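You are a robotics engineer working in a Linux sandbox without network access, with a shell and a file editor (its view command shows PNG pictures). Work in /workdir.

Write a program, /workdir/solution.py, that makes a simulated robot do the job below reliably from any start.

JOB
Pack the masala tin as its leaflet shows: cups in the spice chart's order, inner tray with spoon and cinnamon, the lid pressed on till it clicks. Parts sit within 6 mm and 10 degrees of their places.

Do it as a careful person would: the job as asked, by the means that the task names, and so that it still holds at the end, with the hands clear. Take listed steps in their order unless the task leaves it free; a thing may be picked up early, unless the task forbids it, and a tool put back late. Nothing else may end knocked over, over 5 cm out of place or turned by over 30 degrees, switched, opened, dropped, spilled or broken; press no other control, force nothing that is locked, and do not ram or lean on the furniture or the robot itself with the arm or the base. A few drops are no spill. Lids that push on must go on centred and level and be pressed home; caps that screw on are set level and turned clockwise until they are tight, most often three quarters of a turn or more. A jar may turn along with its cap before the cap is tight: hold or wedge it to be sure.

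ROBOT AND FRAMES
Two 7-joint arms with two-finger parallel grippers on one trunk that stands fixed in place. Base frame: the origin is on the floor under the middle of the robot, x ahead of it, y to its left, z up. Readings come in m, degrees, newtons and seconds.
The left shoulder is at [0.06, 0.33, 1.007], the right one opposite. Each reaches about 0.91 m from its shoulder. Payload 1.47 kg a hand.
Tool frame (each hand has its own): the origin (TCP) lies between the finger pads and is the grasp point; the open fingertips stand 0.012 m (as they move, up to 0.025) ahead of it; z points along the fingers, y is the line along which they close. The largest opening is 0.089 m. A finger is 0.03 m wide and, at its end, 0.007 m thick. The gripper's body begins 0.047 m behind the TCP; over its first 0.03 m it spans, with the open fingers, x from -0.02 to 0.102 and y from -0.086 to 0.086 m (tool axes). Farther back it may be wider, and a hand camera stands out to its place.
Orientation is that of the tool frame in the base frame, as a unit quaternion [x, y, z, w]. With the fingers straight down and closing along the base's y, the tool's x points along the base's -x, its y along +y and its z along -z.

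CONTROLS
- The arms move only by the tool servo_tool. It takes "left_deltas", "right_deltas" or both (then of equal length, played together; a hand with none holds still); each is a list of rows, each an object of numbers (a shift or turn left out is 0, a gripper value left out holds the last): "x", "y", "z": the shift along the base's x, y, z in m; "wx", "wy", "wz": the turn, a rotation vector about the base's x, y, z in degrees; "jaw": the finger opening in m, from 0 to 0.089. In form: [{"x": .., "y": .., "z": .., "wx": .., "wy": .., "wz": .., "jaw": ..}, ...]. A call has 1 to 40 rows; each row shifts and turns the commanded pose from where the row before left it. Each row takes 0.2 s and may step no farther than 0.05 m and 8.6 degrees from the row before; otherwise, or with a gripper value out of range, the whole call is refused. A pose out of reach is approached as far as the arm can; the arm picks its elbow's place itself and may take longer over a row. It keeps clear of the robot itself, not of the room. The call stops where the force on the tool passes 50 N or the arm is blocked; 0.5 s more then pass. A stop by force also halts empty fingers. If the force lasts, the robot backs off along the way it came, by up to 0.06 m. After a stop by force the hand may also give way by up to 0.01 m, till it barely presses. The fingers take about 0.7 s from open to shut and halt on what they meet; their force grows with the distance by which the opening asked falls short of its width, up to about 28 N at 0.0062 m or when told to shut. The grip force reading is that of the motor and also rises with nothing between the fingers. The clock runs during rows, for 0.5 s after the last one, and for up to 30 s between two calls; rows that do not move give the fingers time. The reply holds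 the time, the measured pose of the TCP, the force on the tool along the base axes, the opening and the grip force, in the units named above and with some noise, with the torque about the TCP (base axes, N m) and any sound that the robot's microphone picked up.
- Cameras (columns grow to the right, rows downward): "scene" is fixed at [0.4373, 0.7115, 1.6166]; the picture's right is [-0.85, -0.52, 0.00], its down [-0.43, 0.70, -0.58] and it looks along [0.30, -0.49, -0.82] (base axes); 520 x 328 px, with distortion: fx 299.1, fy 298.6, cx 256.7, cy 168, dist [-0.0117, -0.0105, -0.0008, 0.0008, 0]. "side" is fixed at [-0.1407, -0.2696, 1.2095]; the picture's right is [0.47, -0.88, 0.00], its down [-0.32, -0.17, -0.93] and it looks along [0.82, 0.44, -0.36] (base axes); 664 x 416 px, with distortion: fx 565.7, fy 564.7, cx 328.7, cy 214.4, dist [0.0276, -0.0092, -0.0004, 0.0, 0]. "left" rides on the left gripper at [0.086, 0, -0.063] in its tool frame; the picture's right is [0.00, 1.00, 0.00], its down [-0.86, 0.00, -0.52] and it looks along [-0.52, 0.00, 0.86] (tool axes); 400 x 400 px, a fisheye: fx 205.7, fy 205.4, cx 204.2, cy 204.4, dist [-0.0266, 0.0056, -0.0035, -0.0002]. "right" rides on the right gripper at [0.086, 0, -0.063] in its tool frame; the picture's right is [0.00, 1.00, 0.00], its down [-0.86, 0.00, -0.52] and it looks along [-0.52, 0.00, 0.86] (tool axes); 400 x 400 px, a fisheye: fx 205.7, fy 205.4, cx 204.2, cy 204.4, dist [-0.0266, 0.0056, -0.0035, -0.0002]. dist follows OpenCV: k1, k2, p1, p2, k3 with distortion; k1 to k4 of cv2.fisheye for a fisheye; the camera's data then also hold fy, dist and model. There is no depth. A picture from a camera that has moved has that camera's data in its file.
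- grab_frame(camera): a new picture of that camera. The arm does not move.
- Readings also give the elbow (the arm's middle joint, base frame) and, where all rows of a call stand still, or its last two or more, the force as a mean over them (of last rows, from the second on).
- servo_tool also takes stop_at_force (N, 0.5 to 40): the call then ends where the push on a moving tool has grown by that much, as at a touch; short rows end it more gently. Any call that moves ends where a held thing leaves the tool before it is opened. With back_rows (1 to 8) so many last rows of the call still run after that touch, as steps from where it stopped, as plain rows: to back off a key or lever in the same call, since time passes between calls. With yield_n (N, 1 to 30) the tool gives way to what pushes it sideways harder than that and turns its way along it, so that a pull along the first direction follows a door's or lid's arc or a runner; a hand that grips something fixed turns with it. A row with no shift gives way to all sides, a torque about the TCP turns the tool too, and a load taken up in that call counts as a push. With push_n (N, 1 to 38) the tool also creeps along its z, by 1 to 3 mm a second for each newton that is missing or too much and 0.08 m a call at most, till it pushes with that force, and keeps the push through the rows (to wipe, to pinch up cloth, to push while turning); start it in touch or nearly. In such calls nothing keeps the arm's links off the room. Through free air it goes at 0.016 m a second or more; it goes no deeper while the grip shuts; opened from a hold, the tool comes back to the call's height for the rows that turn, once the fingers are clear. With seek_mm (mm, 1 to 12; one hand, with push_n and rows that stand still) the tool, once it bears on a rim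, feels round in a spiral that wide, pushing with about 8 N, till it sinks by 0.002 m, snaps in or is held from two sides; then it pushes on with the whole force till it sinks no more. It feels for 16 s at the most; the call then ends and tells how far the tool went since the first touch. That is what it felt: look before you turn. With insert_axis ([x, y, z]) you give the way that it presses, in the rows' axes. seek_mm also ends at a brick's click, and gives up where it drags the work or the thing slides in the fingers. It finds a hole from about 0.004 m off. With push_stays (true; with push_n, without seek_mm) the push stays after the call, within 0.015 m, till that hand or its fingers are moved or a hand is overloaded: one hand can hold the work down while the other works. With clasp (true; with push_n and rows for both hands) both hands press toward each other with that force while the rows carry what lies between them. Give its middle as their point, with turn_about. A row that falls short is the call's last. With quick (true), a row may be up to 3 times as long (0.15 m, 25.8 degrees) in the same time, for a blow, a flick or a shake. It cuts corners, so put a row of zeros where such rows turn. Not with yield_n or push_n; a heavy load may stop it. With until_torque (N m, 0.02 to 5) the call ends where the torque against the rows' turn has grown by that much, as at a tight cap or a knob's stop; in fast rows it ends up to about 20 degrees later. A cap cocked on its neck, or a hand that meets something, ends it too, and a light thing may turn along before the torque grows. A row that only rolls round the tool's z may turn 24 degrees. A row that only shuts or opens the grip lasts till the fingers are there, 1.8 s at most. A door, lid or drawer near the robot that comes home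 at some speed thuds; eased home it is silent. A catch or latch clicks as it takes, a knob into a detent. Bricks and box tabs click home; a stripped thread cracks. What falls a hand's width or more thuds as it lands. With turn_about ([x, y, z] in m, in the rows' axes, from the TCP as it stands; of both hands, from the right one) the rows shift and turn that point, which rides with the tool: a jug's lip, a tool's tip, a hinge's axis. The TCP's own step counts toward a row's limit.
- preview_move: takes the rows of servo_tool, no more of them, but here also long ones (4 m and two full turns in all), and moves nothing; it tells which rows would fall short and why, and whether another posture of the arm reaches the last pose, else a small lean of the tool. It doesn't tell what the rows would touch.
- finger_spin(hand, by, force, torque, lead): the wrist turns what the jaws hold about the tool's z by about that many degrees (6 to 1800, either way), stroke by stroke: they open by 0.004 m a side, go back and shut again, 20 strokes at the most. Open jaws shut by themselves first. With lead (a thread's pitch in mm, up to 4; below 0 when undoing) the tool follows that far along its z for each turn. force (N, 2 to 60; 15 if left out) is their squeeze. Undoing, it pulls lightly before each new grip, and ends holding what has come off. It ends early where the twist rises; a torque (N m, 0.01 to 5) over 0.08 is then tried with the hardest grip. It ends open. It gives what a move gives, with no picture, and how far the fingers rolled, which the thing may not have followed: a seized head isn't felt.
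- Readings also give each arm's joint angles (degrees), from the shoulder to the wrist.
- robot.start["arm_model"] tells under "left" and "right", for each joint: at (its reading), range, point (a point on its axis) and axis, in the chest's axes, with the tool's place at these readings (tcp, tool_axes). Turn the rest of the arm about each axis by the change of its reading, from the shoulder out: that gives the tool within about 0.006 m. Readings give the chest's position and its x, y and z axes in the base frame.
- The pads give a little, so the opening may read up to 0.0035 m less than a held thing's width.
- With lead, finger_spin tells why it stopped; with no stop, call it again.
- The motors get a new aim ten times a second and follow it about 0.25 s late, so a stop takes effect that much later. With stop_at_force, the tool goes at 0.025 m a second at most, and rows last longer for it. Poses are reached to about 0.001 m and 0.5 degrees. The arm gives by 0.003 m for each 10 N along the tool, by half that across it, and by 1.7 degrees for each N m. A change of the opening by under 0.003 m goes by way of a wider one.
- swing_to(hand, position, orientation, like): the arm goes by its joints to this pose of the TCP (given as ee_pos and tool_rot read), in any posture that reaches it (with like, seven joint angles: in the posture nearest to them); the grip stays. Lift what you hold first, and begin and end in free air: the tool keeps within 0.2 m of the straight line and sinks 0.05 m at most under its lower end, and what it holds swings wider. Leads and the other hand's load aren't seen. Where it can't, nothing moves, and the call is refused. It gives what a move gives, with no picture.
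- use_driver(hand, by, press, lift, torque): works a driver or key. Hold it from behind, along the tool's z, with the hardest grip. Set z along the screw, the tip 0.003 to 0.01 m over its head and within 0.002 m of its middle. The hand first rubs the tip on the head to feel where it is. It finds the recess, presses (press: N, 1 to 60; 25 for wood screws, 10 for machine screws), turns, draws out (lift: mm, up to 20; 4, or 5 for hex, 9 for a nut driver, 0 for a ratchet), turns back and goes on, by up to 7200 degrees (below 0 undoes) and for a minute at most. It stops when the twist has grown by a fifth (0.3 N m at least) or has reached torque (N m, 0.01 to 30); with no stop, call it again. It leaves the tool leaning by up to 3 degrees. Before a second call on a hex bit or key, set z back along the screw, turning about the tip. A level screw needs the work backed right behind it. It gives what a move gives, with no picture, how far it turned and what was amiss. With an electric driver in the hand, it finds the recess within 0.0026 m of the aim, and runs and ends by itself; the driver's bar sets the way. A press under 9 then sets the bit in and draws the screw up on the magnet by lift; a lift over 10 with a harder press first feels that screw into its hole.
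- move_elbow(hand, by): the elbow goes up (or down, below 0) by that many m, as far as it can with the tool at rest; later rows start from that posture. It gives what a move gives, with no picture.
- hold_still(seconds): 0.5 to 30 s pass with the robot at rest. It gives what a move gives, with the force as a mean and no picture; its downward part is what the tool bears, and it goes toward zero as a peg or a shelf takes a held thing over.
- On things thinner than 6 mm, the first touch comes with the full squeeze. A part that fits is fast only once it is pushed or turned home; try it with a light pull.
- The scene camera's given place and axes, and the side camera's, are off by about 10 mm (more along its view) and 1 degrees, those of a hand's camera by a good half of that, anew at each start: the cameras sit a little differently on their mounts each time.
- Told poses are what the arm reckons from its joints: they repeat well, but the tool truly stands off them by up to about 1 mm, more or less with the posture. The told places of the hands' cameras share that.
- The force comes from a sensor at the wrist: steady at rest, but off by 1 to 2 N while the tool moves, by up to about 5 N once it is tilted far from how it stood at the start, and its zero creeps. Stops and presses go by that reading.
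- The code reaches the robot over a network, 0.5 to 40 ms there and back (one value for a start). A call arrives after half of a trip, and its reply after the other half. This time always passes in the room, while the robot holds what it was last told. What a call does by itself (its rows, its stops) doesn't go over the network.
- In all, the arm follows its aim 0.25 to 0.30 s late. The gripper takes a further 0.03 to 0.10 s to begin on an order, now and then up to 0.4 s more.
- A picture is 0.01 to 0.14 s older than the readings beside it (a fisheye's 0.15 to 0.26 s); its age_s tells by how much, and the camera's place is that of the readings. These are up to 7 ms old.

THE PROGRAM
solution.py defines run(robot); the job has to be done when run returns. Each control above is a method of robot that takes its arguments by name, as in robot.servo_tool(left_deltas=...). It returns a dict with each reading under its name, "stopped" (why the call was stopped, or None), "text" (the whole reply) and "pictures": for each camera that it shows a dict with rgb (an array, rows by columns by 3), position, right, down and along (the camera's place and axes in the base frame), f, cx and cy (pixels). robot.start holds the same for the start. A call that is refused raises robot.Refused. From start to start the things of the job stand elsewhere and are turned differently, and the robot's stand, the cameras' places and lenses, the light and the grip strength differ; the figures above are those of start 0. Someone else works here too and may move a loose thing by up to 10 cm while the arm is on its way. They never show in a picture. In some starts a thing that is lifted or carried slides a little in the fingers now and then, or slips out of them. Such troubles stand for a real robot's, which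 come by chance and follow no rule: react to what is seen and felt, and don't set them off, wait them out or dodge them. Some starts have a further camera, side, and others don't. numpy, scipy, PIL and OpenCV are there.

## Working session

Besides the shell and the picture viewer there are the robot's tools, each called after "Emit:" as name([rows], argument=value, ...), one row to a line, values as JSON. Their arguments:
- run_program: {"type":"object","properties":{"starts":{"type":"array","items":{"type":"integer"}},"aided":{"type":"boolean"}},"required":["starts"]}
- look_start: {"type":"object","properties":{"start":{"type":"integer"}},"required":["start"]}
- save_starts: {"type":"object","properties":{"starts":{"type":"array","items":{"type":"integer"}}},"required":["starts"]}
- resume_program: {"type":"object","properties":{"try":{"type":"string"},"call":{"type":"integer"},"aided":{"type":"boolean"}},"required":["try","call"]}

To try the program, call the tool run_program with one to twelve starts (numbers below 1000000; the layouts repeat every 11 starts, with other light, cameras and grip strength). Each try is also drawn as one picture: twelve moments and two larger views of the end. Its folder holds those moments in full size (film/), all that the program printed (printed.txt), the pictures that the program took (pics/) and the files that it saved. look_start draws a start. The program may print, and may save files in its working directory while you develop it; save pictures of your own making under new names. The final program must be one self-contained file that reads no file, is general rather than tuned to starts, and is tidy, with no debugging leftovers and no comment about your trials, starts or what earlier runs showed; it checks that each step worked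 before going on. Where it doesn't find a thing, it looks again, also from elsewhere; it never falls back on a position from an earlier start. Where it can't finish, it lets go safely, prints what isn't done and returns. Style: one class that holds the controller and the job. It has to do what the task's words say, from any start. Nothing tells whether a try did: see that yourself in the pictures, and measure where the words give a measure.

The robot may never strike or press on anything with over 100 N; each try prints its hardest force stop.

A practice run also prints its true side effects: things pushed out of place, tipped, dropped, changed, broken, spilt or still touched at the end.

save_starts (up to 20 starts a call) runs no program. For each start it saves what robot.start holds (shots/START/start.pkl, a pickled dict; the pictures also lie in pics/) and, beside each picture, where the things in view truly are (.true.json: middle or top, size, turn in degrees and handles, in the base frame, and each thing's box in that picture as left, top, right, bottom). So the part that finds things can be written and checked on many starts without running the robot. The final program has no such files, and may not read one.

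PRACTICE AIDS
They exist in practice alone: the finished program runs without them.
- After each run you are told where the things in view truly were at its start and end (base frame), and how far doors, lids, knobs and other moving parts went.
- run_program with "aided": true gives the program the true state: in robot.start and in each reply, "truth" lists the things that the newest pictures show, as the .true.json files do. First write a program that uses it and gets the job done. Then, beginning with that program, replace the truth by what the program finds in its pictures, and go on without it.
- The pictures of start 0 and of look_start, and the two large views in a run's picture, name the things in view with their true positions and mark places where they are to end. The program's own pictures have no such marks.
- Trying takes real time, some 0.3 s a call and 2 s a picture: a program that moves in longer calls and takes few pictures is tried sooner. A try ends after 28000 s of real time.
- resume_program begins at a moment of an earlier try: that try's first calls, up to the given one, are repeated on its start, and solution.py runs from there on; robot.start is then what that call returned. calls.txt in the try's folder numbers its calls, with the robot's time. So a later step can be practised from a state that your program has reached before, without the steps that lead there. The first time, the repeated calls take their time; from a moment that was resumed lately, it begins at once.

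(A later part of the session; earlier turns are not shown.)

```bash
cd /workdir && cat core.py
```

```text
"""Packs the masala tin as its leaflet shows, by sight of the two hand cameras and by touch.

The left hand puts every part in; the right hand brings it the parts that it cannot reach.
Lengths are in metres, angles in degrees, places in the base frame.
"""
import functools
import itertools
from types import SimpleNamespace

import cv2
import numpy as np
from scipy.ndimage import gaussian_filter1d
from scipy.optimize import least_squares, minimize
from scipy.spatial.transform import Rotation

# ---------------------------------------------------------------- the room and the robot

TABLE = 0.74
TABLE_X, TABLE_Y = (0.50, 0.88), (-0.48, 0.76)  # the table's top in front of the leaflet and the chart
LEAFLET_LEAN = 0.52
SHOULDERS = {'left': np.array([0.06, 0.33, 1.007]), 'right': np.array([0.06, -0.33, 1.007])}
PARKS = {'left': np.array([0.56, 0.40, 0.94]), 'right': np.array([0.55, -0.33, 0.95])}
ELBOW_UP = [0, -10, 0, 125, 0, 55, 0]
CAMERA = np.array([0.086, 0.0, -0.063])
OPEN = 0.089
HALF_PAD = 0.015
PACKING_TILTS = range(0, 31, 2)
# Where the cameras look over the table from: hand, the camera's place, the tool's yaw.
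STANDS = [('left', (0.67, 0.52, 1.03), 10), ('left', (0.64, 0.40, 0.98), 80), ('left', (0.67, 0.28, 1.03), 0),
          ('left', (0.67, 0.04, 1.03), -20), ('left', (0.65, 0.10, 0.98), -80),
          ('right', (0.65, -0.26, 0.98), -70), ('right', (0.68, -0.28, 1.03), 0),
          ('right', (0.68, -0.08, 1.03), 20), ('right', (0.64, -0.05, 0.98), 80)]

# ---------------------------------------------------------------- the tin and its parts

TIN_FLOOR, CUP_RIMS, TIN_RIM = TABLE + 0.004, TABLE + 0.040, TABLE + 0.062
TIN_INSIDE = 0.0876
CARRY = TIN_RIM + 0.014
# The spice chart: each cup's bearing from the tin's middle, counted from straight ahead; the salt stands in the middle.
CHART = {'turmeric': 0, 'mustard': 60, 'chilli': 120, 'cardamom': 180, 'clove': -120, 'coriander': -60}
CHART_RADIUS = 0.0575
FRAMES = {'spoon': 0.042, 'cinnamon': -0.042}
CUPS = ('chilli', 'mustard', 'turmeric', 'salt', 'coriander', 'clove', 'cardamom')
STEPS = CUPS + ('tray', 'cinnamon', 'spoon', 'lid')
# radius, height: its bulk; seat: the level of its foot when packed; ring: height and radius of the edge it is seen by;
# width, opening, hold: the fingers' gap on it and on the way to it, and their tips' height; repeat: the turn that leaves it alike.
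PARTS = {name: SimpleNamespace(radius=0.0277, height=0.036, seat=TIN_FLOOR, ring=(0.0355, 0.0269),
                               width=0.0545, opening=0.075, hold=0.026, repeat=None) for name in CUPS}
PARTS.update(
    tin=SimpleNamespace(radius=0.091, height=0.062, seat=TABLE, ring=(0.0615, 0.0884)),
    tray=SimpleNamespace(radius=0.086, height=0.019, seat=CUP_RIMS, ring=(0.0115, 0.085),
                         width=0.017, opening=0.036, hold=0.006, repeat=180),
    cinnamon=SimpleNamespace(radius=0.039, height=0.012, seat=CUP_RIMS + 0.003,
                             width=0.023, opening=0.045, hold=0.002, repeat=180),
    spoon=SimpleNamespace(radius=0.039, height=0.011, seat=CUP_RIMS + 0.003,
                          width=0.012, opening=0.036, hold=0.002, repeat=360),
    lid=SimpleNamespace(radius=0.094, height=0.038, seat=TABLE + 0.052, ring=(0.013, 0.0941),
                        width=0.029, opening=0.05, hold=0.022, repeat=None))
# Colours are logarithms relative to the table's wood: brightness, red - green, green - blue; for spices also graininess.
SPICES = {'chilli': (-0.35, 0.56, -0.08, 0.05), 'mustard': (-0.65, -0.20, -0.19, 0.07), 'turmeric': (0.40, 0.04, 0.68, 0.05),
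          'salt': (0.80, -0.24, -0.17, 0.05), 'coriander': (0.0, -0.11, 0.13, 0.18), 'clove': (-0.35, 0.05, -0.05, 0.09),
          'cardamom': (0.0, -0.47, 0.34, 0.15)}
SPICE_SPREAD = (0.3, 0.07, 0.08, 0.08)
# For the long parts: the mix of the channels in which each stands out, its own colour, and its outline's height.
STICKS = {'cinnamon': SimpleNamespace(mix=(-0.1, 2.0, -0.75), colour=(-0.13, 0.15, 0.08), level=0.005),
          'spoon': SimpleNamespace(mix=(0.03, -0.6, 1.0), colour=(0.38, -0.03, 0.17), level=0.008)}
STICK_SPREAD = (0.35, 0.07, 0.1)
# Kinds of round edges: the channel and the derivative that show it, their gain, and how far outside the ring it lies.
EDGES = {'rim': ('bright', 2, -180, 0.0), 'disc': ('bright', 1, -35, 0.0),
         'salt': ('grey', 1, -35, 0.0012), 'spice': ('blue', 1, 20, -0.0011)}


# ---------------------------------------------------------------- geometry

def heading(degrees):
    angle = np.radians(degrees)
    return np.stack([np.cos(angle), np.sin(angle)], -1)


def bearing(vector):
    return float(np.degrees(np.arctan2(vector[1], vector[0])))


def wrapped(degrees, repeat=360):
    return (degrees + repeat / 2) % repeat - repeat / 2


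def turned(points, degrees):
    cos, sin = heading(degrees)
    return np.asarray(points) @ np.array([[cos, sin], [-sin, cos]])


def length(vectors):
    return np.linalg.norm(vectors, axis=-1)


def at_height(xy, z):
    xy = np.asarray(xy, float)
    return np.concatenate([xy, np.broadcast_to(z, xy.shape[:-1])[..., None]], -1)


def square(half, step):
    side = np.arange(-np.ceil(half / step), np.ceil(half / step) + 1) * step
    return np.dstack(np.meshgrid(side, side, indexing='ij'))


def on_table(xy, margin=0.0):
    x, y = xy[..., 0], xy[..., 1]
    return (x > TABLE_X[0] + margin) & (x < TABLE_X[1] - margin) & (y > TABLE_Y[0] + margin) & (y < TABLE_Y[1] - margin)


def tool_axes(yaw, tilt):
    """Fingers down, the camera's side toward yaw, and the fingers leaning that way by tilt."""
    return Rotation.from_euler('ZYX', [yaw, -tilt, 180], degrees=True).as_matrix()


def finger_length(gap):
    """How far the fingertips stand ahead of the TCP at this opening."""
    return np.sqrt(0.055 ** 2 - (gap / 2 - 0.009) ** 2) - 0.0304


def corner_drop(tilt):
    """How far the lower corner of a leaning fingertip lies under its middle."""
    return HALF_PAD * np.sin(np.radians(abs(tilt)))


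def lower_corners(gap):
    """The point, in tool axes, between those corners of the fingertips that are lowest when the tool leans."""
    return [-HALF_PAD, 0, finger_length(gap)]


def gripper_boxes(gap):
    """The extents, in tool axes, of the gripper's body and of each finger's pad, rib and links."""
    tip, inner = finger_length(gap), gap / 2
    boxes = [((-0.021, 0.021), (-0.06, 0.06), (-0.077, -0.047))]
    for side in (1, -1):
        boxes += [((-HALF_PAD, HALF_PAD), (side * inner, side * (inner + 0.007)), (tip - 0.045, tip)),
                  ((-0.008, 0.008), (side * inner, side * (inner + 0.014)), (tip - 0.045, tip - 0.008)),
                  ((-0.014, 0.014), (side * inner, side * (inner + 0.041)), (-0.06, tip - 0.045))]
    return boxes


@functools.lru_cache
def gripper_points(gap):
    """Points all over the gripper and its camera, in tool axes."""
    boxes = gripper_boxes(gap) + [((0.02, 0.102), (-0.04, 0.04), (-0.077, -0.047))]
    return np.array([point for box in boxes for point in itertools.product(*(np.linspace(*span, 5) for span in box))])


def ahead(hand, point):
    """The yaw at which a hand points from its shoulder to this place."""
    return bearing(point[:2] - SHOULDERS[hand][:2])


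def in_reach(hand, tcp, tool, spare=0.0):
    """Whether the arm gets its wrist to where this pose needs it, with so much to spare."""
    wrist = tcp - 0.247 * tool[:, 2] - SHOULDERS[hand]
    along = wrist @ tool[:, 2]
    return np.hypot(along, np.sqrt(wrist @ wrist - along ** 2) - 0.076) < 0.634 - spare


def make_hold(name, twist, tilt):
    """A way to hold a part: the tool's yaw against the part's, its tilt, and the part's foot in tool axes."""
    part, by_ends = PARTS[name], name == 'spoon' and 45 < abs(twist) < 135
    width, opening, height = (0.076, OPEN, 0.001) if by_ends else (part.width, part.opening, part.hold)
    tip = [-0.005 * (name == 'spoon') * np.cos(np.radians(twist)), 0, height + (name not in CUPS) * corner_drop(tilt)]
    return SimpleNamespace(name=name, twist=twist, tilt=tilt, by_ends=by_ends, width=width, opening=opening,
                           offset=[0, 0, finger_length(width)] - tip @ tool_axes(0, tilt))


def pose_for(hold, xy, base, yaw):
    """The tool's pose, at this yaw, that has the held part's foot at this place."""
    tool = tool_axes(yaw, hold.tilt)
    return at_height(xy, base) - tool @ hold.offset, tool


def can_work(hand, hold, xy, base, yaw, spare=0.0):
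    """Whether a hand can lift a part from this place, clear of the wall, the leaflet and the parked hand."""
    tcp, tool = pose_for(hold, xy, base, yaw)
    if abs(yaw) > 110 or not all(in_reach(hand, tcp + [0, 0, lift], tool, spare) for lift in (0, CARRY - base)):
        return False
    x, y, z = (tcp + gripper_points(OPEN) @ tool.T).T
    own_side = tcp[1] > -0.17 if hand == 'left' else tcp[1] < 0.17
    return own_side and y.min() > TABLE_Y[0] and np.all(x < TABLE_X[1] + LEAFLET_LEAN * (z - TABLE))


# ---------------------------------------------------------------- pictures

def camera_pose(view, mount):
    """The camera's true place and axes, given the error of its mount (shift and turn in its own axes)."""
    return view.told_place + view.told_axes @ mount[:3], view.told_axes @ Rotation.from_rotvec(mount[3:]).as_matrix()


def project(view, points):
    seen = (points - view.place) @ view.axes
    radius = np.hypot(seen[..., 0], seen[..., 1]) + 1e-12
    angle = np.arctan2(radius, seen[..., 2])
    bent = angle * np.polyval(view.lens, angle ** 2)
    return (seen[..., :2] * (bent / radius)[..., None] * view.focal + view.centre).astype(np.float32)


def rays(view, pixels):
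    """The directions of pixels in the camera's axes."""
    flat = (pixels - view.centre) / view.focal
    angle = bent = length(flat) + 1e-12
    for _ in range(6):
        angle = bent / np.polyval(view.lens, angle ** 2)
    return np.concatenate([flat * (np.sin(angle) / bent)[..., None], np.cos(angle)[..., None]], -1)


def read(image, pixels):
    return cv2.remap(image, pixels[..., 0], pixels[..., 1], cv2.INTER_LINEAR)


def is_free(view, pixels):
    return read(view.free, pixels) > 0.99


def hide(view, points):
    """Marks the part of the picture that a body with these corners covers."""
    hull = cv2.convexHull(project(view, points.reshape(-1, 3)).round().astype(np.int32))
    cv2.fillConvexPoly(view.free, hull, 0.0)
    cv2.polylines(view.free, [hull], True, 0.0, 6)


def make_view(picture, hand, tcp, tool, gap, mount):
    """A hand camera's picture with its geometry, the pixels free of the gripper, and colours relative to the wood."""
    left, _, right = np.linalg.svd(np.column_stack([picture['right'], picture['down'], picture['along']]))
    view = SimpleNamespace(hand=hand, told_place=np.array(picture['position']), told_axes=left @ right,
                           focal=np.array([picture['f'], picture['fy']]), centre=np.array([picture['cx'], picture['cy']]),
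                           lens=np.r_[picture['dist'][::-1], 1.0])
    view.place, view.axes = camera_pose(view, mount)
    rgb = np.asarray(picture['rgb'], np.float32)
    pixels = np.dstack(np.meshgrid(np.arange(rgb.shape[1]), np.arange(rgb.shape[0]))).astype(np.float32)
    view.free = (length(pixels - view.centre) < 1.02 * view.focal[0]).astype(np.float32)
    for box in gripper_boxes(gap):
        hide(view, tcp + np.array(list(itertools.product(*box))) @ tool.T)
    view.bright = np.log(rgb @ np.float32([0.2, 0.4, 0.4]) + 12)
    red, green, blue = np.moveaxis(np.log(cv2.GaussianBlur(rgb, (0, 0), 0.7) + 8), -1, 0)
    view.blue = np.sqrt(rgb[..., 2] / 16)
    view.colour = np.dstack([green, red - green, green - blue])
    way, colour = rays(view, pixels[::4, ::4]) @ view.axes.T, view.colour[::4, ::4]
    ground = view.place + way * (TABLE - view.place[2]) / np.minimum(way[..., 2:], -1e-3)
    table = (view.free[::4, ::4] > 0) & on_table(ground)
    wood = table & (colour[..., 1] > 0.12) & (colour[..., 2] > 0.08)
    view.colour -= np.median(colour[wood if wood.sum() > 50 else view.free[::4, ::4] > 0], axis=0)
    view.grey = view.colour @ np.float32([0.2, -2.3, -1.3])
    return view


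def pixel_size(view, point):
    return length(point - view.place) / view.focal[0]


def slant(view, xy, z):
    """The tangent of the angle between the line of sight to a point and the vertical."""
    return length(xy - view.place[:2]) / (view.place[2] - z)


def top_view(view, z, coarseness):
    """A grid on the level z over the part of the table that the camera sees steeply, its step and its pixels."""
    height = view.place[2] - z
    step = coarseness * height / view.focal[0]
    x, y = (np.arange(max(low - 0.05, middle - 1.5 * height), min(high + 0.08, middle + 1.5 * height), step)
            for (low, high), middle in zip((TABLE_X, TABLE_Y), view.place))
    grid = np.dstack(np.meshgrid(x, y, indexing='ij'))
    return grid, step, project(view, at_height(grid, z))


def correlate(image, kernel):
    return cv2.filter2D(image.astype(np.float32), -1, kernel.astype(np.float32), borderType=cv2.BORDER_CONSTANT)


def peaks(score, least, apart, most):
    """Indices of the highest local maxima."""
    score, size = score.astype(np.float32), 2 * int(apart) + 1
    found = np.argwhere((score >= cv2.dilate(score, np.ones((size, size), np.uint8))) & (score > least))
    return sorted(map(tuple, found), key=lambda index: -score[index])[:most]


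def patch(view, xy, z, inner, outer):
    """The colours of the visible part of an annulus."""
    offsets = square(outer, outer / 10)
    pixels = project(view, at_height(xy + offsets, z))
    return read(view.colour, pixels)[(length(offsets) >= inner) & (length(offsets) <= outer) & is_free(view, pixels)]


def ring_candidates(view, z, radius, slack, most):
    """Middles round which thin bright lines run in a circle of about this radius."""
    grid, step, pixels = top_view(view, z, 1.0)
    smooth = cv2.GaussianBlur(read(view.bright, pixels), (0, 0), 1.1)
    xx, xy, yy = (cv2.Sobel(smooth, cv2.CV_32F, across, 2 - across, ksize=3) / 4 for across in (0, 1, 2))
    skew = np.hypot(xx - yy, 2 * xy) + 1e-9
    vote = is_free(view, pixels) * np.clip((skew - xx - yy) / 0.04, 0, 1) / skew
    offsets = square(radius + 3 * (slack + step), step)
    band = np.exp(-0.5 * ((length(offsets) - radius) / max(slack, step)) ** 2)
    twice = 2 * np.arctan2(offsets[..., 1], offsets[..., 0])
    votes = correlate(vote * (yy - xx), band * np.cos(twice)) - correlate(vote * 2 * xy, band * np.sin(twice))
    score = votes * step / (5 * np.pi * radius) * on_table(grid)
    return [grid[index] for index in peaks(score, 0.15, 0.5 * radius / step, most)]


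def fit_ring(view, xy, z, radius, reach, stretch, kind='rim'):
    """The edge of this kind within reach of a level circle; its radius may be off by stretch."""
    channel, order, gain, outset = EDGES[kind]
    normals = heading(np.arange(0, 360, 4))
    modes = np.column_stack([normals, np.ones(len(normals))])
    step = pixel_size(view, at_height(xy, z)) / 3
    circle, rows = np.r_[xy, radius + outset], np.arange(len(normals))
    for shift, grow in ((reach, stretch), (4 * step, min(stretch, 3 * step))):
        middle = int((1.42 * shift + grow) / step) + 14
        across = np.arange(-middle, middle + 1) * step
        pixels = project(view, at_height(circle[:2] + normals[:, None] * (circle[2] + across)[None, :, None], z))
        free = is_free(view, pixels)
        response = gain * gaussian_filter1d(read(getattr(view, channel), pixels), 3.0, axis=1, order=order) * free
        tries = np.stack(np.meshgrid(*(np.linspace(-span, span, 2 * int(np.clip(span / step / 2, 3, 12)) + 1)
                                       for span in (shift, shift, grow))), -1).reshape(-1, 3)
        columns = np.rint(tries @ modes.T / step).astype(int) + middle
        scores = np.tanh(response)[rows, columns].mean(1)
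        best = scores.argmax()
        origin, circle = circle, circle + tries[best]
    window = response[rows[:, None], columns[best][:, None] + np.arange(-4, 5)]
    top = window[:, 1:-1].argmax(1) + 1
    before, peak, after = (window[rows, top + k] for k in (-1, 0, 1))
    good = (peak > 0.3) & (peak >= before) & (peak >= after)
    fraction = np.clip(0.5 * (before - after) / np.minimum(before - 2 * peak + after, -1e-9), -1, 1)
    outward = (columns[best] - middle + top - 4 + fraction) * step
    unknowns = 3 if stretch else 2
    for _ in range(4):
        miss = outward - modes @ (circle - origin)
        root = np.sqrt(good * np.tanh(np.abs(peak)) / (1 + (miss / (1.5 * step)) ** 2))
        circle[:unknowns] += np.linalg.lstsq(modes[:, :unknowns] * root[:, None], miss * root, rcond=0.05)[0]
    good &= np.abs(outward - modes @ (circle - origin)) < 2.5 * step
    edge = project(view, at_height(origin[:2] + normals * (origin[2] + outward)[:, None], z))[good]
    seen = free[rows, columns[best]].mean()
    return SimpleNamespace(xy=circle[:2], radius=circle[2] - outset, score=scores[best] / max(seen, 0.2),
                           seen=seen, edge=edge)


def spice_in(view, xy, rim):
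    """The spice that a cup holds, or None if its colour is like none of them."""
    colours = patch(view, xy, rim - 0.009, 0.0, 0.013)
    if len(colours) < 100:
        return None
    looks = np.r_[np.median(colours, axis=0), colours[:, 0].std()]
    misfit = {name: length((looks - usual) / SPICE_SPREAD) for name, usual in SPICES.items()}
    name = min(misfit, key=misfit.get)
    return name if misfit[name] < 4.5 else None


def sighting(view, name, base, fit, yaw=0.0):
    """A thing as one picture shows it; its rank is higher for a clear, whole and steep sight."""
    return SimpleNamespace(name=name, xy=fit.xy, base=base, yaw=yaw, upright=True, lost=False, fit=fit, view=view,
                           rank=fit.score * np.sqrt(fit.seen) - 0.15 * slant(view, fit.xy, base))


def fit_cup(view, name, xy, base, reach):
    """A cup's top. Among steel a spice's own border is clearer than the rim, and on the wood the salt's may be."""
    height, radius = PARTS[name].ring
    fit = fit_ring(view, xy, base + height, radius, reach, 0.002, 'rim' if name == 'salt' or base == TABLE else 'spice')
    if name == 'salt' and base == TABLE and fit.score < 0.65:
        fit = fit_ring(view, xy, base + height, radius, reach, 0.002, 'salt')
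    return fit


def see_cups(view, base, doubt=0.0, expected=()):
    """The cups on this level, sought also where they are expected. doubt is the share by which sizes may seem wrong."""
    height, radius = PARTS['salt'].ring
    rim, found = base + height, []
    places = [(xy, 0.003) for xy in ring_candidates(view, rim, radius, 0.001, 12)]
    for xy, reach in places + [(thing.xy, 0.006) for thing in expected]:
        name = spice_in(view, xy, rim)
        if name and slant(view, xy, rim) < 1.15:
            fit = fit_cup(view, name, xy, base, reach)
            least, slack = (0.45, 0.003) if (name, base) == ('salt', TIN_FLOOR) else (0.65, 0.002 + doubt * radius)
            if fit.score > least and fit.seen > 0.55 and abs(fit.radius - radius) < slack:
                found.append(sighting(view, name, base, fit))
    return found


def see_discs(view, name, base, doubt=0.0, share=0.55):
    """The tin, the tray or the lid on this level, if at least this share of its edge is in sight."""
    height, radius = PARTS[name].ring
    slack, found = 0.0015 + doubt * radius, []
    for xy in ring_candidates(view, base + height, radius, 0.002, 3):
        fit = fit_ring(view, xy, base + height, radius, 0.006, slack, kind='rim' if name == 'tin' else 'disc')
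        if (fit.score > 0.68 and fit.seen > share and slant(view, fit.xy, base + height) < 1.1
                and abs(fit.radius - radius) < slack + 0.0005):
            found.append(sighting(view, name, base, fit))
    return found


def frames_yaw(view, xy, base):
    """The direction of the tray's two frames, or None if they do not stand out."""
    along, across = np.linspace(-0.038, 0.038, 20), np.arange(-20, 21) * 0.0004
    lines = np.concatenate([np.dstack(np.meshgrid(along, offset + across, indexing='ij'))
                            for offset in (-0.0595, -0.025, 0.025, 0.0595)])
    blur = pixel_size(view, at_height(xy, base)) / 0.0004
    yaws, scores = np.arange(-90, 90, 0.5), []
    for yaw in yaws:
        pixels = project(view, at_height(xy + turned(lines, yaw), base + 0.005))
        bend = gaussian_filter1d(read(view.bright, pixels), blur, axis=1, order=2) * blur ** 2 * is_free(view, pixels)
        scores.append(np.mean(np.tanh(bend / 0.02).reshape(4, len(along), -1).mean(1)[:, 10:-10] ** 2))
    scores = gaussian_filter1d(scores, 2.0, mode='wrap')
    return yaws[scores.argmax()] if scores.max() > 3 * np.median(scores) else None


def see_packed_tray(view, middle):
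    """The tray in the tin with this middle, known by its dark knob and its frames; or None."""
    height, radius = PARTS['tray'].ring
    fit = fit_ring(view, middle, CUP_RIMS + height, radius - 0.001, 0.003, 0.001, kind='disc')
    knob, around = (patch(view, fit.xy, CUP_RIMS + 0.017, *span)[:, 0] for span in ((0.0, 0.004), (0.016, 0.022)))
    if len(knob) == 0 or len(around) == 0 or np.median(around) - np.median(knob) < 0.3:
        return None
    yaw = frames_yaw(view, fit.xy, CUP_RIMS)
    return None if yaw is None else sighting(view, 'tray', CUP_RIMS, fit, yaw)


def stick_shape(name, local):
    """How far points lie inside the outline of the cinnamon or the spoon (bowl toward +x), and how they stand out."""
    along, across = local[..., 0], np.abs(local[..., 1])
    if name == 'cinnamon':
        depth = np.minimum(0.037 - np.abs(along), 0.0115 - across)
        return depth, np.clip(depth / 0.002 + 0.5, 0, 1) * (1 + 0.5 * np.exp(-(across / 0.002) ** 2))
    depth = np.maximum(0.013 - np.hypot(along - 0.025, across), np.minimum(0.0055 - across, 0.026 - np.abs(along + 0.012)))
    return depth, np.clip(depth / 0.002 + 0.5, 0, 1)


def stick_candidates(view, name, z):
    """Places and turns at which the top view is most like the part's outline."""
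    grid, step, pixels = top_view(view, z, 2.0)
    image = read(cv2.GaussianBlur(view.colour @ np.float32(STICKS[name].mix), (0, 0), 0.8), pixels) * is_free(view, pixels)
    offsets = square(0.047, step)
    best, turn = np.zeros(image.shape), np.zeros(image.shape)
    for yaw in range(0, PARTS[name].repeat, 12):
        depth, shape = stick_shape(name, turned(offsets, -yaw))
        window = (depth > -0.008) / np.sum(depth > -0.008)
        shape = shape - np.sum(window * shape)
        spread = correlate(image ** 2, window) - correlate(image, window) ** 2
        score = correlate(image, window * shape) / np.sqrt((spread + 0.03 ** 2) * np.sum(window * shape ** 2))
        turn[score > best] = yaw
        best = np.maximum(best, score)
    return [(grid[index], turn[index]) for index in peaks(best * on_table(grid), 0.4, 0.02 / step, 3)]


def fit_stick(view, name, xy, yaw, z):
    """The place and turn near these at which the picture is most like the part's outline."""
    image = view.colour @ np.float32(STICKS[name].mix)
    local = square(0.046, 0.0013)
    depth, shape = stick_shape(name, local)
    local, shape, depth = local[depth > -0.007][None], shape[depth > -0.007], depth[depth > -0.007]

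    def pixels(pose):
        return project(view, at_height(pose[:2] / 1000 + turned(local, pose[2]), z))

    def unlikeness(pose):
        where = pixels(pose)
        (own, shared), (_, spread) = np.cov(shape, read(image, where)[0], aweights=read(view.free, where)[0] + 1e-6)
        return -shared / np.sqrt(own * (spread + 0.02 ** 2) + 1e-12)

    start = np.r_[1000 * xy, yaw]
    best = minimize(unlikeness, start, method='Nelder-Mead',
                    options={'initial_simplex': start + 3 * np.eye(4, 3, -1), 'xatol': 0.1, 'fatol': 1e-3})
    free = is_free(view, pixels(best.x))[0]
    inside = read(view.colour, pixels(best.x))[0][free & (depth > 0.002)]
    misfit = length((np.median(inside, axis=0) - STICKS[name].colour) / STICK_SPREAD) if len(inside) else np.inf
    return SimpleNamespace(xy=best.x[:2] / 1000, yaw=wrapped(best.x[2], PARTS[name].repeat), score=-best.fun,
                           seen=free.mean(), misfit=misfit)


def shows_hollow(view, spoon):
    """Whether the spoon's bowl shows the bright rim that it has only when it lies the right way up."""
    bowl = spoon.xy + 0.025 * heading(spoon.yaw)
    return fit_ring(view, bowl, spoon.base + 0.0105, 0.012, 0.002, 0.0003).score > 0.56


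def see_sticks(view, name, base, expected=()):
    """The cinnamon or the spoon on this level. Where it is expected, a fainter likeness will do."""
    z, found = base + STICKS[name].level, []
    places = [(xy, yaw, 0.74) for xy, yaw in stick_candidates(view, name, z)]
    for xy, yaw, least in places + [(thing.xy, thing.yaw, 0.58) for thing in expected]:
        fits = [fit_stick(view, name, xy, yaw + flip, z) for flip in range(0, PARTS[name].repeat, 180)]
        fit = max(fits, key=lambda fit: fit.score)
        if fit.score > least and fit.misfit < 3.5 and fit.seen > 0.75 and slant(view, fit.xy, z) < 1.15:
            found.append(sighting(view, name, base, fit, fit.yaw))
            found[-1].upright = name != 'spoon' or shows_hollow(view, found[-1])
    return found


def see(view, name, base, expected=()):
    """The best sighting of a thing on this level, or None."""
    if name in CUPS:
        found = [cup for cup in see_cups(view, base, expected=expected) if cup.name == name]
    elif name in STICKS:
        found = see_sticks(view, name, base, expected)
    else:
        found = see_discs(view, name, base)
    best = max(found, key=lambda thing: thing.rank, default=None)
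    if best and name == 'tray':
        best.yaw = frames_yaw(view, best.xy, base)
    return best if best and best.yaw is not None else None


def see_tin(view, expected):
    """The middle of the tin, or None. Where it is expected, a short stretch of its rim will do."""
    height, radius = PARTS['tin'].ring
    fit = fit_ring(view, expected, TABLE + height, radius, 0.006, 0.0)
    found = [tin.xy for tin in see_discs(view, 'tin', TABLE, share=0.3)] + [fit.xy] * int(fit.score > 0.8)
    return min(found, key=lambda xy: length(xy - expected) // 0.01, default=None)


def see_round_things(view, doubt=0.0):
    """The cups, tin, tray and lid on the table. Of two discs in one place the clearer one counts."""
    discs = []
    for disc in sorted((disc for name in ('tin', 'tray', 'lid') for disc in see_discs(view, name, TABLE, doubt)),
                       key=lambda disc: -disc.fit.score):
        if all(length(disc.xy - other.xy) > 0.12 for other in discs):
            discs.append(disc)
    return discs + see_cups(view, TABLE, doubt)


def fit_mounts(sightings):
    """The errors of the two cameras' mounts with which all views agree best on the edges of the round things."""
    sightings = [seen for seen in sightings if seen.name != 'salt']
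    places = {name: np.median([seen.xy for seen in sightings if seen.name == name], axis=0)
              for name in sorted({seen.name for seen in sightings})}
    edges = [(seen, list(places).index(seen.name), rays(seen.view, seen.fit.edge))
             for seen in sightings if length(seen.xy - places[seen.name]) < 0.025]

    def misses(unknowns):
        mounts, middles = dict(zip(SHOULDERS, unknowns[:12].reshape(2, 6))), unknowns[12:].reshape(-1, 2)
        errors = [unknowns[:12] / np.tile([0.003] * 3 + [0.005] * 3, 2)]
        for seen, index, directions in edges:
            height, radius = PARTS[seen.name].ring
            place, axes = camera_pose(seen.view, mounts[seen.view.hand])
            way = directions @ axes.T
            distance = (TABLE + height - place[2]) / way[:, 2]
            miss = length(place[:2] + way[:, :2] * distance[:, None] - middles[index]) - radius
            errors.append(miss / distance * seen.view.focal[0])
        return np.concatenate(errors)

    start = np.r_[np.zeros(12), np.ravel(list(places.values()))]
    for loss in ('soft_l1', 'cauchy'):
        start = least_squares(misses, start, loss=loss, f_scale=0.5, x_scale=0.001, max_nfev=40).x
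    return dict(zip(SHOULDERS, start[:12].reshape(2, 6)))
```

```bash
cd /workdir && cat job.py
```

```text
# ---------------------------------------------------------------- the controller and the job

class TinPacker:
    """A step that goes wrong raises InterruptedError and is taken up anew; RuntimeError ends the job."""

    def __init__(self, robot):
        self.robot = robot
        self.reply = robot.start
        self.hand = 'left'
        self.held = None
        self.mounts = {hand: np.zeros(6) for hand in SHOULDERS}
        self.things = {}
        self.pattern_turn = 0.0
        self.tries = dict.fromkeys(STEPS, 0)
        self.clicked = False

    # ------------------------------------------------------------ moving the working hand

    def pose(self):
        tool = Rotation.from_quat(self.reply[self.hand + '_tool_rot']).as_matrix()
        return np.array(self.reply[self.hand + '_ee_pos']), tool

    def gap(self):
        return self.reply[self.hand + '_finger_gap']

    def foot(self):
        """Where the middle of the held part's underside is."""
        tcp, tool = self.pose()
        return tcp + tool @ self.held.offset

    def play(self, rows, **options):
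        """Runs rows, listens for the lid's click and notices when what the hand holds is gone."""
        self.reply = self.robot.servo_tool(**{self.hand + '_deltas': rows}, **options)
        hold = self.held
        if not hold:
            return
        heard = ' '.join(line for line in self.reply['text'].splitlines() if 'heard' in line)
        self.clicked |= hold.name == 'lid' and ('snap' in heard or 'click' in heard)
        if self.gap() < hold.width - 0.005 or 'left the tool' in (self.reply['stopped'] or ''):
            self.things[hold.name].xy, self.things[hold.name].lost = self.foot()[:2], True
            self.held = None
            self.set_jaw(hold.width + 0.007)
            raise InterruptedError(f'the {hold.name} slipped out of the fingers')

    def set_jaw(self, *openings):
        self.play([row for opening in openings for row in ({'jaw': float(opening)}, {}, {})])

    def move(self, tcp, tool, step=0.03, jaw=None, touch=None):
        """Goes straight to a pose, or with touch until it meets that force. Tells how far it is from there."""
        options = {'stop_at_force': touch} if touch else {}
        for _ in range(3):
            place, axes = self.pose()
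            turn = Rotation.from_matrix(tool @ axes.T).as_rotvec(degrees=True)
            count = int(np.ceil(max(length(tcp - place) / step, length(turn) / 7, 1)))
            row = dict(zip(('x', 'y', 'z', 'wx', 'wy', 'wz'), (np.r_[tcp - place, turn] / count).tolist()))
            if jaw is not None:
                row['jaw'] = jaw
            self.play([row] * min(count, 38) + [{}, {}], **options)
            short = length(tcp - self.pose()[0])
            if short < 0.0012 or self.reply['stopped']:
                break
        return short

    def go(self, tcp, tool, jaw=None):
        """A move through free air."""
        if self.move(tcp, tool, 0.02 if self.held else 0.035, jaw) > 0.006:
            raise InterruptedError(f'the {self.hand} arm fell short ({self.reply["stopped"]})')

    def rise(self):
        """Straight up until the fingers and what they hold are above everything on the table."""
        tcp, tool = self.pose()
        tips = tcp[2] + finger_length(self.gap()) * tool[2, 2] - HALF_PAD * abs(tool[2, 0])
        lowest = self.foot()[2] if self.held else tips
        if lowest < CARRY - 0.003:
            self.move(tcp + [0, 0, CARRY - lowest], tool, 0.012 if self.held else 0.02)

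    def park(self):
        self.rise()
        self.go(PARKS[self.hand], tool_axes(0, 10), OPEN)

    def straighten(self, hand):
        """Swings an arm that is in free air to its usual posture, elbow up."""
        self.reply = self.robot.swing_to(hand=hand, position=(PARKS[hand] + [-0.03, 0, 0.05]).tolist(), like=ELBOW_UP,
                                         orientation=Rotation.from_matrix(tool_axes(0, 10)).as_quat().tolist())

    def use(self, hand):
        """Makes this the working hand, with the other one out of its way."""
        if hand != self.hand:
            self.park()
            self.hand = hand
        self.rise()

    # ------------------------------------------------------------ looking

    def shoot(self):
        return (self.robot.grab_frame(camera=self.hand)['pictures'][self.hand], self.hand, *self.pose(), self.gap())

    def view_of(self, shot):
        return make_view(*shot, self.mounts[shot[1]])

    def look(self):
        """A view from where the hand is. What the hand holds is measured and then masked."""
        view = self.view_of(self.shoot())
        if self.held:
            part = PARTS[self.held.name]
            if self.held.name not in STICKS:
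                self.measure_hold(view)
            outline = self.foot()[:2] + (part.radius + 0.002) * heading(np.arange(0, 360, 15))
            top = part.height if self.held.name in STICKS else part.ring[0]
            hide(view, np.array([at_height(outline, self.foot()[2] + z) for z in (0.0, top)]))
        return view

    def measure_hold(self, view):
        """Finds from the place and size of a held round part's edge whether it has slid along the finger pads."""
        name, foot, (height, radius) = self.held.name, self.foot(), PARTS[self.held.name].ring
        kind = 'rim' if name == 'salt' else 'spice' if name in CUPS else 'disc'
        fit = fit_ring(view, foot[:2], foot[2] + height, radius, 0.008, 0.08 * radius, kind)
        if fit.score > 0.8:
            middle = view.place + radius / fit.radius * (at_height(fit.xy, foot[2] + height) - view.place)
            slide = (middle - [0, 0, height] - foot) @ self.pose()[1] * [1, 0, 1]
            self.held.offset = self.held.offset + slide * min(1, length(slide) / 0.003)

    def aim(self, hand, camera, yaw):
        """Brings a hand's camera to this place, or as near as the arm reaches."""
        self.use(hand)
        for back, tilt in itertools.product(np.arange(0, 0.3, 0.01), range(12, 32, 2)):
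            tool = tool_axes(yaw, tilt)
            tcp = camera - tool @ CAMERA - at_height(back * heading(ahead(hand, camera)), 0.0)
            if in_reach(hand, tcp, tool):
                return self.go(tcp, tool, OPEN)
        raise InterruptedError('no place to look from is in reach')

    def survey(self):
        """Looks over the table with both hands, finds how their cameras truly sit, and notes where things are."""
        for hand in SHOULDERS:
            self.straighten(hand)
        shots = []
        for hand, camera, yaw in STANDS:
            self.aim(hand, np.array(camera), yaw)
            shots.append(self.shoot())
        for doubt in (0.05, 0.01):
            sightings = [seen for shot in shots for seen in see_round_things(self.view_of(shot), doubt)]
            if len(sightings) < 8:
                raise RuntimeError('too little is seen on the table')
            self.mounts = fit_mounts(sightings)
        views = [self.view_of(shot) for shot in shots]
        sightings = [seen for view in views for seen in see_round_things(view)]
        sightings += [seen for view in views for name in STICKS for seen in see_sticks(view, name, TABLE)]
        self.things = {seen.name: seen for seen in sorted(sightings, key=lambda seen: seen.rank)}
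        if 'tray' in self.things:
            self.spot(self.things['tray'].view, 'tray')

    def in_tin(self, xy):
        return 'tin' in self.things and length(xy - self.things['tin'].xy) < TIN_INSIDE

    def see_on(self, view, name, base):
        """A part on this level: on the table and outside the tin, or on a higher one and inside it. Or None."""
        known = self.things.get(name)
        if name == 'tray' and base != TABLE:
            return see_packed_tray(view, self.things['tin'].xy) if 'tin' in self.things else None
        seen = see(view, name, base, [known] if known and known.base == base else [])
        return seen if seen and (name == 'tin' or self.in_tin(seen.xy) == (base != TABLE)) else None

    def spot(self, view, name):
        """Looks for a thing on each level that it can lie on, and notes its place. Tells whether it is there."""
        levels = {TABLE, PARTS[name].seat} | ({CUP_RIMS} if name in CUPS else set())
        found = [seen for seen in (self.see_on(view, name, base) for base in levels) if seen]
        if found:
            seen = max(found, key=lambda seen: seen.rank)
            if name == 'tin' and name in self.things:
                self.follow_tin(view, seen.xy)
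            self.things[name] = seen
        return bool(found)

    def note_others(self, view):
        """Keeps up with round things that have been moved about on the table."""
        for seen in see_round_things(view):
            known = self.things.get(seen.name)
            if seen.rank > 0.7 and seen.name != 'tin' and not self.in_tin(seen.xy):
                if not known or (known.base == TABLE and length(seen.xy - known.xy) > 0.01):
                    self.things[seen.name] = seen

    def search(self, name):
        """Looks for a thing from above where it last was, then from all over the table at two heights."""
        stands = [(hand, np.array(camera) - [0, 0, lower], yaw) for lower in (0, 0.05) for hand, camera, yaw in STANDS]
        if name in self.things:
            last = self.things[name].xy
            hand = 'left' if last[1] > -0.05 else 'right'
            stands.sort(key=lambda stand: length(stand[1][:2] - last))
            stands.insert(0, (hand, at_height(np.maximum(last, (0.62, -0.3)), 0.98), ahead(hand, last)))
        for stand in stands:
            self.aim(*stand)
            view = self.look()
            self.note_others(view)
            if self.spot(view, name):
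                return
        raise RuntimeError(f'the {name} is nowhere to be seen')

    def inside(self):
        """The parts in the tin, the held one apart."""
        return {name: thing for name, thing in self.things.items()
                if thing.base != TABLE and not (self.held and self.held.name == name)}

    def follow_tin(self, view, middle):
        """Notes the tin's new place and that of all in it. If it has been moved far, it may also have been turned."""
        before, inside, turns = self.things['tin'].xy, self.inside(), []
        if length(middle - before) > 0.01 and 'tray' in inside:
            tray = see_packed_tray(view, middle)
            turns = [wrapped(tray.yaw - inside['tray'].yaw, 180)] if tray else []
        elif length(middle - before) > 0.01:
            turns = [wrapped(bearing(cup.xy - middle) - bearing(inside[cup.name].xy - before))
                     for cup in see_cups(view, TIN_FLOOR) if cup.name in CHART and cup.name in inside]
        turn = float(np.median(turns)) if turns else 0.0
        for thing in inside.values():
            thing.xy, thing.yaw = middle + turned(thing.xy - before, turn), thing.yaw + turn
        self.things['tin'].xy, self.pattern_turn = middle, self.pattern_turn + turn

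    def inspect(self):
        """Looks into the tin from above, and notes where it stands and how its top layer lies."""
        tin = self.things['tin']
        for _ in range(3):
            before = tin.xy
            self.aim('left', at_height(before, 0.97), ahead('left', before))
            view = self.look()
            middle = see_tin(view, before)
            if middle is not None:
                self.follow_tin(view, middle)
                if length(middle - before) < 0.02:
                    break
        else:
            tin.lost = True
            raise InterruptedError('the tin is not where it was')
        inside = self.inside()
        for name, thing in inside.items():
            if not (name in CUPS and 'tray' in inside):
                self.things[name] = self.see_on(view, name, thing.base) or thing

    # ------------------------------------------------------------ where the parts belong

    def goal(self, name):
        """The place and turn that a part is to have."""
        middle, turn, tray = self.things['tin'].xy, self.pattern_turn, self.inside().get('tray')
        if name in CHART:
            return middle + CHART_RADIUS * heading(CHART[name] + turn), turn
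        if name in FRAMES and tray:
            turn += wrapped(tray.yaw - turn, 180)
            return tray.xy + turned([0.0, FRAMES[name]], turn), turn
        return middle, turn

    def is_packed(self, name):
        thing, part = self.things.get(name), PARTS[name]
        if name == 'lid':
            return self.clicked
        if name not in self.inside() or thing.lost or thing.base != part.seat or not thing.upright:
            return False
        xy, yaw = self.goal(name)
        near, square_on = (0.004, 3 if name == 'tray' else 6) if self.tries[name] < 4 else (0.006, 10)
        askew = abs(wrapped(thing.yaw - yaw, part.repeat)) if part.repeat else 0.0
        return length(thing.xy - xy) < near and askew < square_on

    def other_cups(self, name):
        return [thing.xy for other, thing in self.inside().items() if other != name and thing.base == TIN_FLOOR]

    def roomiest(self, name):
        """The point near a cup's place that leaves it most room from the wall and from the cups already in."""
        offsets = square(0.003, 0.00025).reshape(-1, 2)
        places, radius = self.goal(name)[0] + offsets, PARTS[name].radius
        room = np.min([TIN_INSIDE - radius - length(places - self.things['tin'].xy)]
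                      + [length(places - other) - 2 * radius for other in self.other_cups(name)], axis=0)
        return places[np.argmax(np.minimum(room, 0.001) - 0.3 * length(offsets))]

    # ------------------------------------------------------------ planning grips

    def clearance(self, name, base, tcp, tool, gap):
        """The least distance between the gripper, come down to this pose, and the things round a part on this level."""
        points, room = tcp + gripper_points(gap) @ tool.T, 1.0
        for other, thing in self.things.items():
            top = thing.base + PARTS[other].height
            if other == name or top <= base or (other == 'tray' and base > CUP_RIMS):
                continue
            offsets = points[:, :2] - thing.xy
            if other in STICKS:
                beside = -stick_shape(other, turned(offsets, -thing.yaw))[0]
            elif other == 'tin' and base != TABLE:
                beside = TIN_INSIDE - length(offsets)
            else:
                beside = length(offsets) - PARTS[other].radius
            room = min(room, np.maximum(beside, points[:, 2] - top).min())
        return room

    def packing_yaw(self, hold, spare=0.0, shift=0.0):
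        """The tool's yaw with which a part held this way can go to its place, were the tin shifted so; or None."""
        part, (xy, turn) = PARTS[hold.name], self.goal(hold.name)
        straight = ahead('left', xy)
        if hold.name in CHART:
            radials = sorted(wrapped(CHART[hold.name] + turn + np.array([0, 180])), key=lambda yaw: abs(yaw - straight))
            yaws = [yaw + np.clip(straight - yaw, -lean, lean) for yaw in radials for lean in (0, 3, 6)]
        elif part.repeat:
            yaws = [wrapped(turn + hold.twist - straight, part.repeat) + straight]
        else:
            yaws = [straight]
        return next((yaw for yaw in yaws if can_work('left', hold, xy + shift, part.seat, yaw, spare)), None)

    def can_pack(self, names, spare, shift=0.0):
        """Whether the left hand reaches the places of all these parts, were the tin shifted so."""
        return all(any(self.packing_yaw(make_hold(name, 0, tilt), spare, shift) is not None for tilt in PACKING_TILTS)
                   for name in names)

    def room_at(self, spots, *but):
        """How far these spots lie from the nearest thing on the table, the named ones apart."""
        return np.min([length(spots - thing.xy) - PARTS[name].radius for name, thing in self.things.items()
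                       if name not in but and thing.base == TABLE] + [np.ones(len(spots))], axis=0)

    def plan_grip(self, hand, name, packing):
        """The most upright and roomy grip on a part, or None; if packing, one with which it can be put in."""
        thing, part = self.things[name], PARTS[name]
        straight, by_ends, plans = ahead(hand, thing.xy), not thing.upright and thing.base == TABLE, []
        if name == 'tray':
            yaws = thing.yaw + np.arange(0, 360, 90)
        elif name in STICKS:
            yaws = thing.yaw + np.array([0, 180]) + 90 * by_ends
        else:
            yaws = straight + np.arange(-90, 91, 15)
        for yaw in wrapped(yaws):
            for tilt in PACKING_TILTS if packing else range(-14 * by_ends, 47, 2):
                hold = make_hold(name, wrapped(yaw - thing.yaw), tilt)
                if (can_work(hand, hold, thing.xy, thing.base, yaw)
                        and not (packing and self.packing_yaw(hold, 0.005) is None)):
                    room = self.clearance(name, thing.base, *pose_for(hold, thing.xy, thing.base, yaw), hold.opening)
                    plans.append(SimpleNamespace(hand=hand, yaw=yaw, hold=hold, room=room,
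                                                 cost=tilt + 0.05 * abs(yaw - straight) + 3000 * max(0.006 - room, 0)))
                    if room > 0.006 or tilt >= 0:
                        break
        return min(plans, key=lambda plan: plan.cost, default=None)

    # ------------------------------------------------------------ handling

    def pick(self, plan):
        """Looks at a part once more from just above it, grips it and lifts it."""
        name, hold = plan.hold.name, plan.hold
        part, before = PARTS[name], self.things[name]
        self.use(plan.hand)
        self.go(*pose_for(hold, before.xy, CARRY - part.hold + 0.004, plan.yaw), hold.opening)
        view = self.look()
        self.note_others(view)
        found = self.spot(view, name)
        thing = self.things[name]
        thing.lost = True
        if not found:
            raise InterruptedError(f'the {name} is not where it was')
        turn = wrapped(thing.yaw - before.yaw, part.repeat) if part.repeat else 0.0
        if (length(thing.xy - before.xy) > 0.008 or abs(turn) > 5
                or (thing.base, thing.upright) != (before.base, before.upright)):
            thing.lost = False
            raise InterruptedError(f'the {name} lies otherwise than planned for')
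        tcp, tool = pose_for(hold, thing.xy, thing.base, plan.yaw + turn)
        self.go(at_height(tcp[:2], self.pose()[0][2] - 0.004), tool)
        if self.move(tcp, tool, 0.005, touch=5) > 0.004:
            raise InterruptedError(f'the fingers met something on the way to the {name}')
        self.set_jaw(0.0)
        if abs(self.gap() - hold.width) > 0.004:
            self.set_jaw(hold.opening)
            raise InterruptedError(f'the fingers missed the {name}')
        self.held, thing.lost = hold, False
        self.rise()

    def release(self, base, yaw):
        """Opens the fingers, at first so little that they guide a part that drops, and draws them up."""
        hold, thing = self.held, self.things[self.held.name]
        thing.xy, thing.base, thing.yaw = self.foot()[:2], base, yaw - hold.twist
        self.held = None
        self.set_jaw(self.gap() + 0.003, self.gap() + 0.007)
        self.rise()

    def put_down(self):
        """Sets the held part on a free spot that suits the left hand, turned as nearly as may be as it is to end."""
        hold, part = self.held, PARTS[self.held.name]
        self.rise()
        spots = (square(0.3, 0.02) + (0.6, 0.1)).reshape(-1, 2)
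        spots = spots[on_table(spots, part.radius + 0.015) & (spots[:, 1] > -0.12)]
        room = self.room_at(spots, hold.name)
        cost = (10 * np.maximum(max(part.radius, 0.05) + 0.02 - room, 0) + 0.3 * length(spots - self.foot()[:2])
                + 2 * np.maximum(length(spots - SHOULDERS['left'][:2]) - 0.65, 0) + np.maximum(0.61 - spots[:, 0], 0))
        for index in np.argsort(cost):
            xy = spots[index]
            yaw = ahead(self.hand, xy)
            if part.repeat and not hold.by_ends:
                yaw = np.clip(wrapped(hold.twist + self.pattern_turn, part.repeat), -90, 90)
            if room[index] > part.radius + 0.008 and can_work(self.hand, hold, xy, TABLE, yaw):
                self.go(*pose_for(hold, xy, CARRY, yaw))
                self.move(*pose_for(hold, xy, TABLE - 0.002, yaw), 0.004, touch=4)
                if self.foot()[2] < TABLE + 0.02:
                    return self.release(TABLE, yaw)
                self.rise()
        raise RuntimeError(f'there is no room to put the {hold.name} down')

    def relay(self, name):
        """Moves a part that the left hand cannot pack from where it lies. An overturned spoon is rolled on the way."""
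        plans = [plan for plan in (self.plan_grip(hand, name, packing=False) for hand in SHOULDERS) if plan]
        if not plans:
            raise RuntimeError(f'neither hand can grip the {name}')
        self.pick(min(plans, key=lambda plan: plan.cost))
        if not self.held.by_ends:
            return self.put_down()
        self.held.tilt = 62
        self.put_down()
        self.things[name].lost = True
        self.park()
        self.straighten(self.hand)

    def draw_tin(self):
        """Draws the tin by the inside of its near wall to the nearest free spot at which all places are in reach."""
        tin, gap = self.things['tin'], 0.03
        shifts = square(0.14, 0.01).reshape(-1, 2)
        shifts = shifts[(shifts[:, 0] < -0.4 * np.abs(shifts[:, 1])) & (tin.xy[0] + shifts[:, 0] > TABLE_X[0] + 0.1)]
        cost = length(shifts) + 5 * np.maximum(PARTS['tin'].radius + 0.01 - self.room_at(tin.xy + shifts, 'tin'), 0)
        for shift, tilt in itertools.product(shifts[np.argsort(cost)], range(0, 31, 6)):
            yaw = bearing(-shift)
            tool = tool_axes(yaw, tilt)
            tcp = at_height(tin.xy - 0.075 * heading(yaw), TIN_RIM - 0.006) - tool @ lower_corners(gap)
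            if in_reach('left', tcp + [0, 0, 0.025], tool, 0.005) and self.can_pack(self.undone(), 0.012, shift):
                break
        else:
            raise RuntimeError('the tin stands out of reach')
        self.use('left')
        self.go(tcp + [0, 0, 0.025], tool, gap)
        tin.lost = True
        if self.move(tcp, tool, 0.003, touch=4) < 0.002:
            self.move(tcp + at_height(shift - 0.01 * heading(yaw), 0.0), tool, 0.004, touch=20)
            self.move(self.pose()[0] + at_height(0.006 * heading(yaw), 0.0), tool)
        self.rise()

    def slide_cup(self, name):
        """Shifts a cup in the tin to its place with the fingertips on its rim, as there is no room for them round it."""
        xy, gap, lift = self.things[name].xy, 0.039, [0, 0, CARRY - CUP_RIMS]
        shift, poses = at_height(self.roomiest(name) - xy, 0.0), []
        for tilt, yaw in itertools.product(range(10, 31, 4), range(-90, 91, 15)):
            tool = tool_axes(yaw, tilt)
            tcp = at_height(xy - 0.01 * heading(yaw), CUP_RIMS) - tool @ lower_corners(gap)
            if all(in_reach('left', end + lift, tool, 0.005) for end in (tcp, tcp + shift)):
                room = min(self.clearance(name, TIN_FLOOR, end, tool, gap) for end in (tcp, tcp + shift))
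                poses.append((tilt + 0.05 * abs(yaw) + 6000 * max(0.004 - room, 0), tcp, tool))
        if not poses:
            raise RuntimeError(f'the {name} is out of reach')
        _, tcp, tool = min(poses, key=lambda pose: pose[0])
        self.use('left')
        self.go(tcp + lift, tool, gap)
        if self.move(tcp + [0, 0, 0.002], tool, 0.004, touch=4) < 0.002:
            drag = [{'x': shift[0] / 10, 'y': shift[1] / 10}] * 10
            self.play([{}] * 3 + drag + [{}] * 2, push_n=3, insert_axis=[0, 0, -1])
        self.rise()

    def lower_cup(self, yaw):
        """Lowers a cup between the others, until it stands or the fingers are just above their rims."""
        hold, xy = self.held, self.roomiest(self.held.name)
        inward = xy + 0.1 * (self.things['tin'].xy - xy)
        self.go(*pose_for(hold, inward, CARRY, yaw))
        if self.move(*pose_for(hold, inward, CUP_RIMS + 0.007, yaw), 0.005, touch=4) > 0.003:
            return False
        self.move(*pose_for(hold, xy, CUP_RIMS + 0.006, yaw), 0.003)
        tcp, tool = pose_for(hold, xy, TIN_FLOOR, yaw)
        if self.other_cups(hold.name) and self.clearance(hold.name, TIN_FLOOR, tcp, tool, hold.width + 0.007) < 0.001:
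            tcp[2] = CUP_RIMS + 0.001 + corner_drop(hold.tilt) - finger_length(self.gap()) * tool[2, 2]
        self.move(tcp, tool, 0.003, touch=4)
        return self.foot()[2] < CUP_RIMS - 0.01

    def lower_flat(self, yaw):
        """Lowers the tray, the cinnamon, the spoon or the lid until it rests."""
        hold, seat = self.held, PARTS[self.held.name].seat
        xy = self.goal(hold.name)[0]
        self.go(*pose_for(hold, xy, CARRY, yaw))
        self.move(*pose_for(hold, xy, seat - 0.003, yaw), 0.002, touch=4)
        return self.foot()[2] < seat + 0.005

    def press_lid(self):
        """Presses the lid straight down, harder each time, until it clicks."""
        for force in (20, 28, 35):
            self.play([{}] * 10, push_n=force, insert_axis=[0, 0, -1])
            if self.clicked:
                return True
        return False

    def approach(self, yaw):
        """Carries the held part over its place, or as near as leaves the tin's rim in sight. Tells if the tin is there."""
        hold, tin = self.held, self.things['tin'].xy
        for back in (0.07, 0.11) if hold.name in ('tray', 'lid') else (0.0, 0.08):
            self.go(*pose_for(hold, self.goal(hold.name)[0] - back * heading(yaw), CARRY, yaw))
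            middle = see_tin(self.look(), tin)
            if middle is not None and length(middle - tin) < 0.004:
                return True
        return False

    def put_in(self):
        """Carries the held part to the tin and sets it in its place."""
        name, yaw = self.held.name, self.packing_yaw(self.held)
        if yaw is None:
            raise InterruptedError(f'the place of the {name} is out of reach')
        if not self.approach(yaw):
            raise InterruptedError('the tin is not where it was')
        down = self.lower_cup(yaw) if name in CUPS else self.lower_flat(yaw)
        if not down or (name == 'lid' and not self.press_lid()):
            raise InterruptedError(f'the {name} does not go in')
        self.release(PARTS[name].seat, yaw)

    def check(self, name):
        """Looks at how a part has come to lie in the tin; it counts as lost unless it is seen there."""
        self.things[name].lost = True
        self.inspect()

    # ------------------------------------------------------------ the job

    def advance(self, name):
        """Does the next thing that brings a part nearer to its place."""
        if self.held:
            self.put_down()
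            return self.inspect()
        for wanted in ('tin', name):
            if wanted not in self.things or self.things[wanted].lost:
                return self.search(wanted)
        if not self.can_pack(self.undone(), 0.005):
            return self.draw_tin()
        thing = self.things[name]
        plan = self.plan_grip('left', name, packing=True) if thing.upright else None
        if thing.base == TIN_FLOOR and (not plan or plan.room < 0.001 or length(thing.xy - self.goal(name)[0]) < 0.02):
            self.slide_cup(name)
        elif plan:
            self.pick(plan)
            self.put_in()
        else:
            return self.relay(name)
        self.tries[name] += 1
        if not self.clicked:
            self.check(name)

    def undone(self):
        return [name for name in STEPS if not self.is_packed(name)]

    def pack(self):
        self.survey()
        self.search('tin')
        moves = dict.fromkeys(STEPS, 0)
        while self.undone():
            name = self.undone()[0]
            moves[name] += 1
            if moves[name] > 20:
                raise RuntimeError(f'the {name} cannot be brought to its place')
            try:
                self.advance(name)
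            except InterruptedError as mishap:
                print(f'Taking it up anew: {mishap}.')

    def withdraw(self):
        """Sets down what is still held and takes the hand away."""
        for step in ([self.put_down] if self.held else []) + [self.park]:
            try:
                step()
            except (InterruptedError, RuntimeError, self.robot.Refused) as trouble:
                print(f'While withdrawing: {trouble}.')

    def work(self):
        try:
            self.pack()
            print('The tin is packed and its lid has clicked.')
        except (InterruptedError, RuntimeError, self.robot.Refused) as trouble:
            print(f'Stopped: {trouble}. Not in place: {", ".join(self.undone())}.')
        self.withdraw()


def run(robot):
    TinPacker(robot).work()
```

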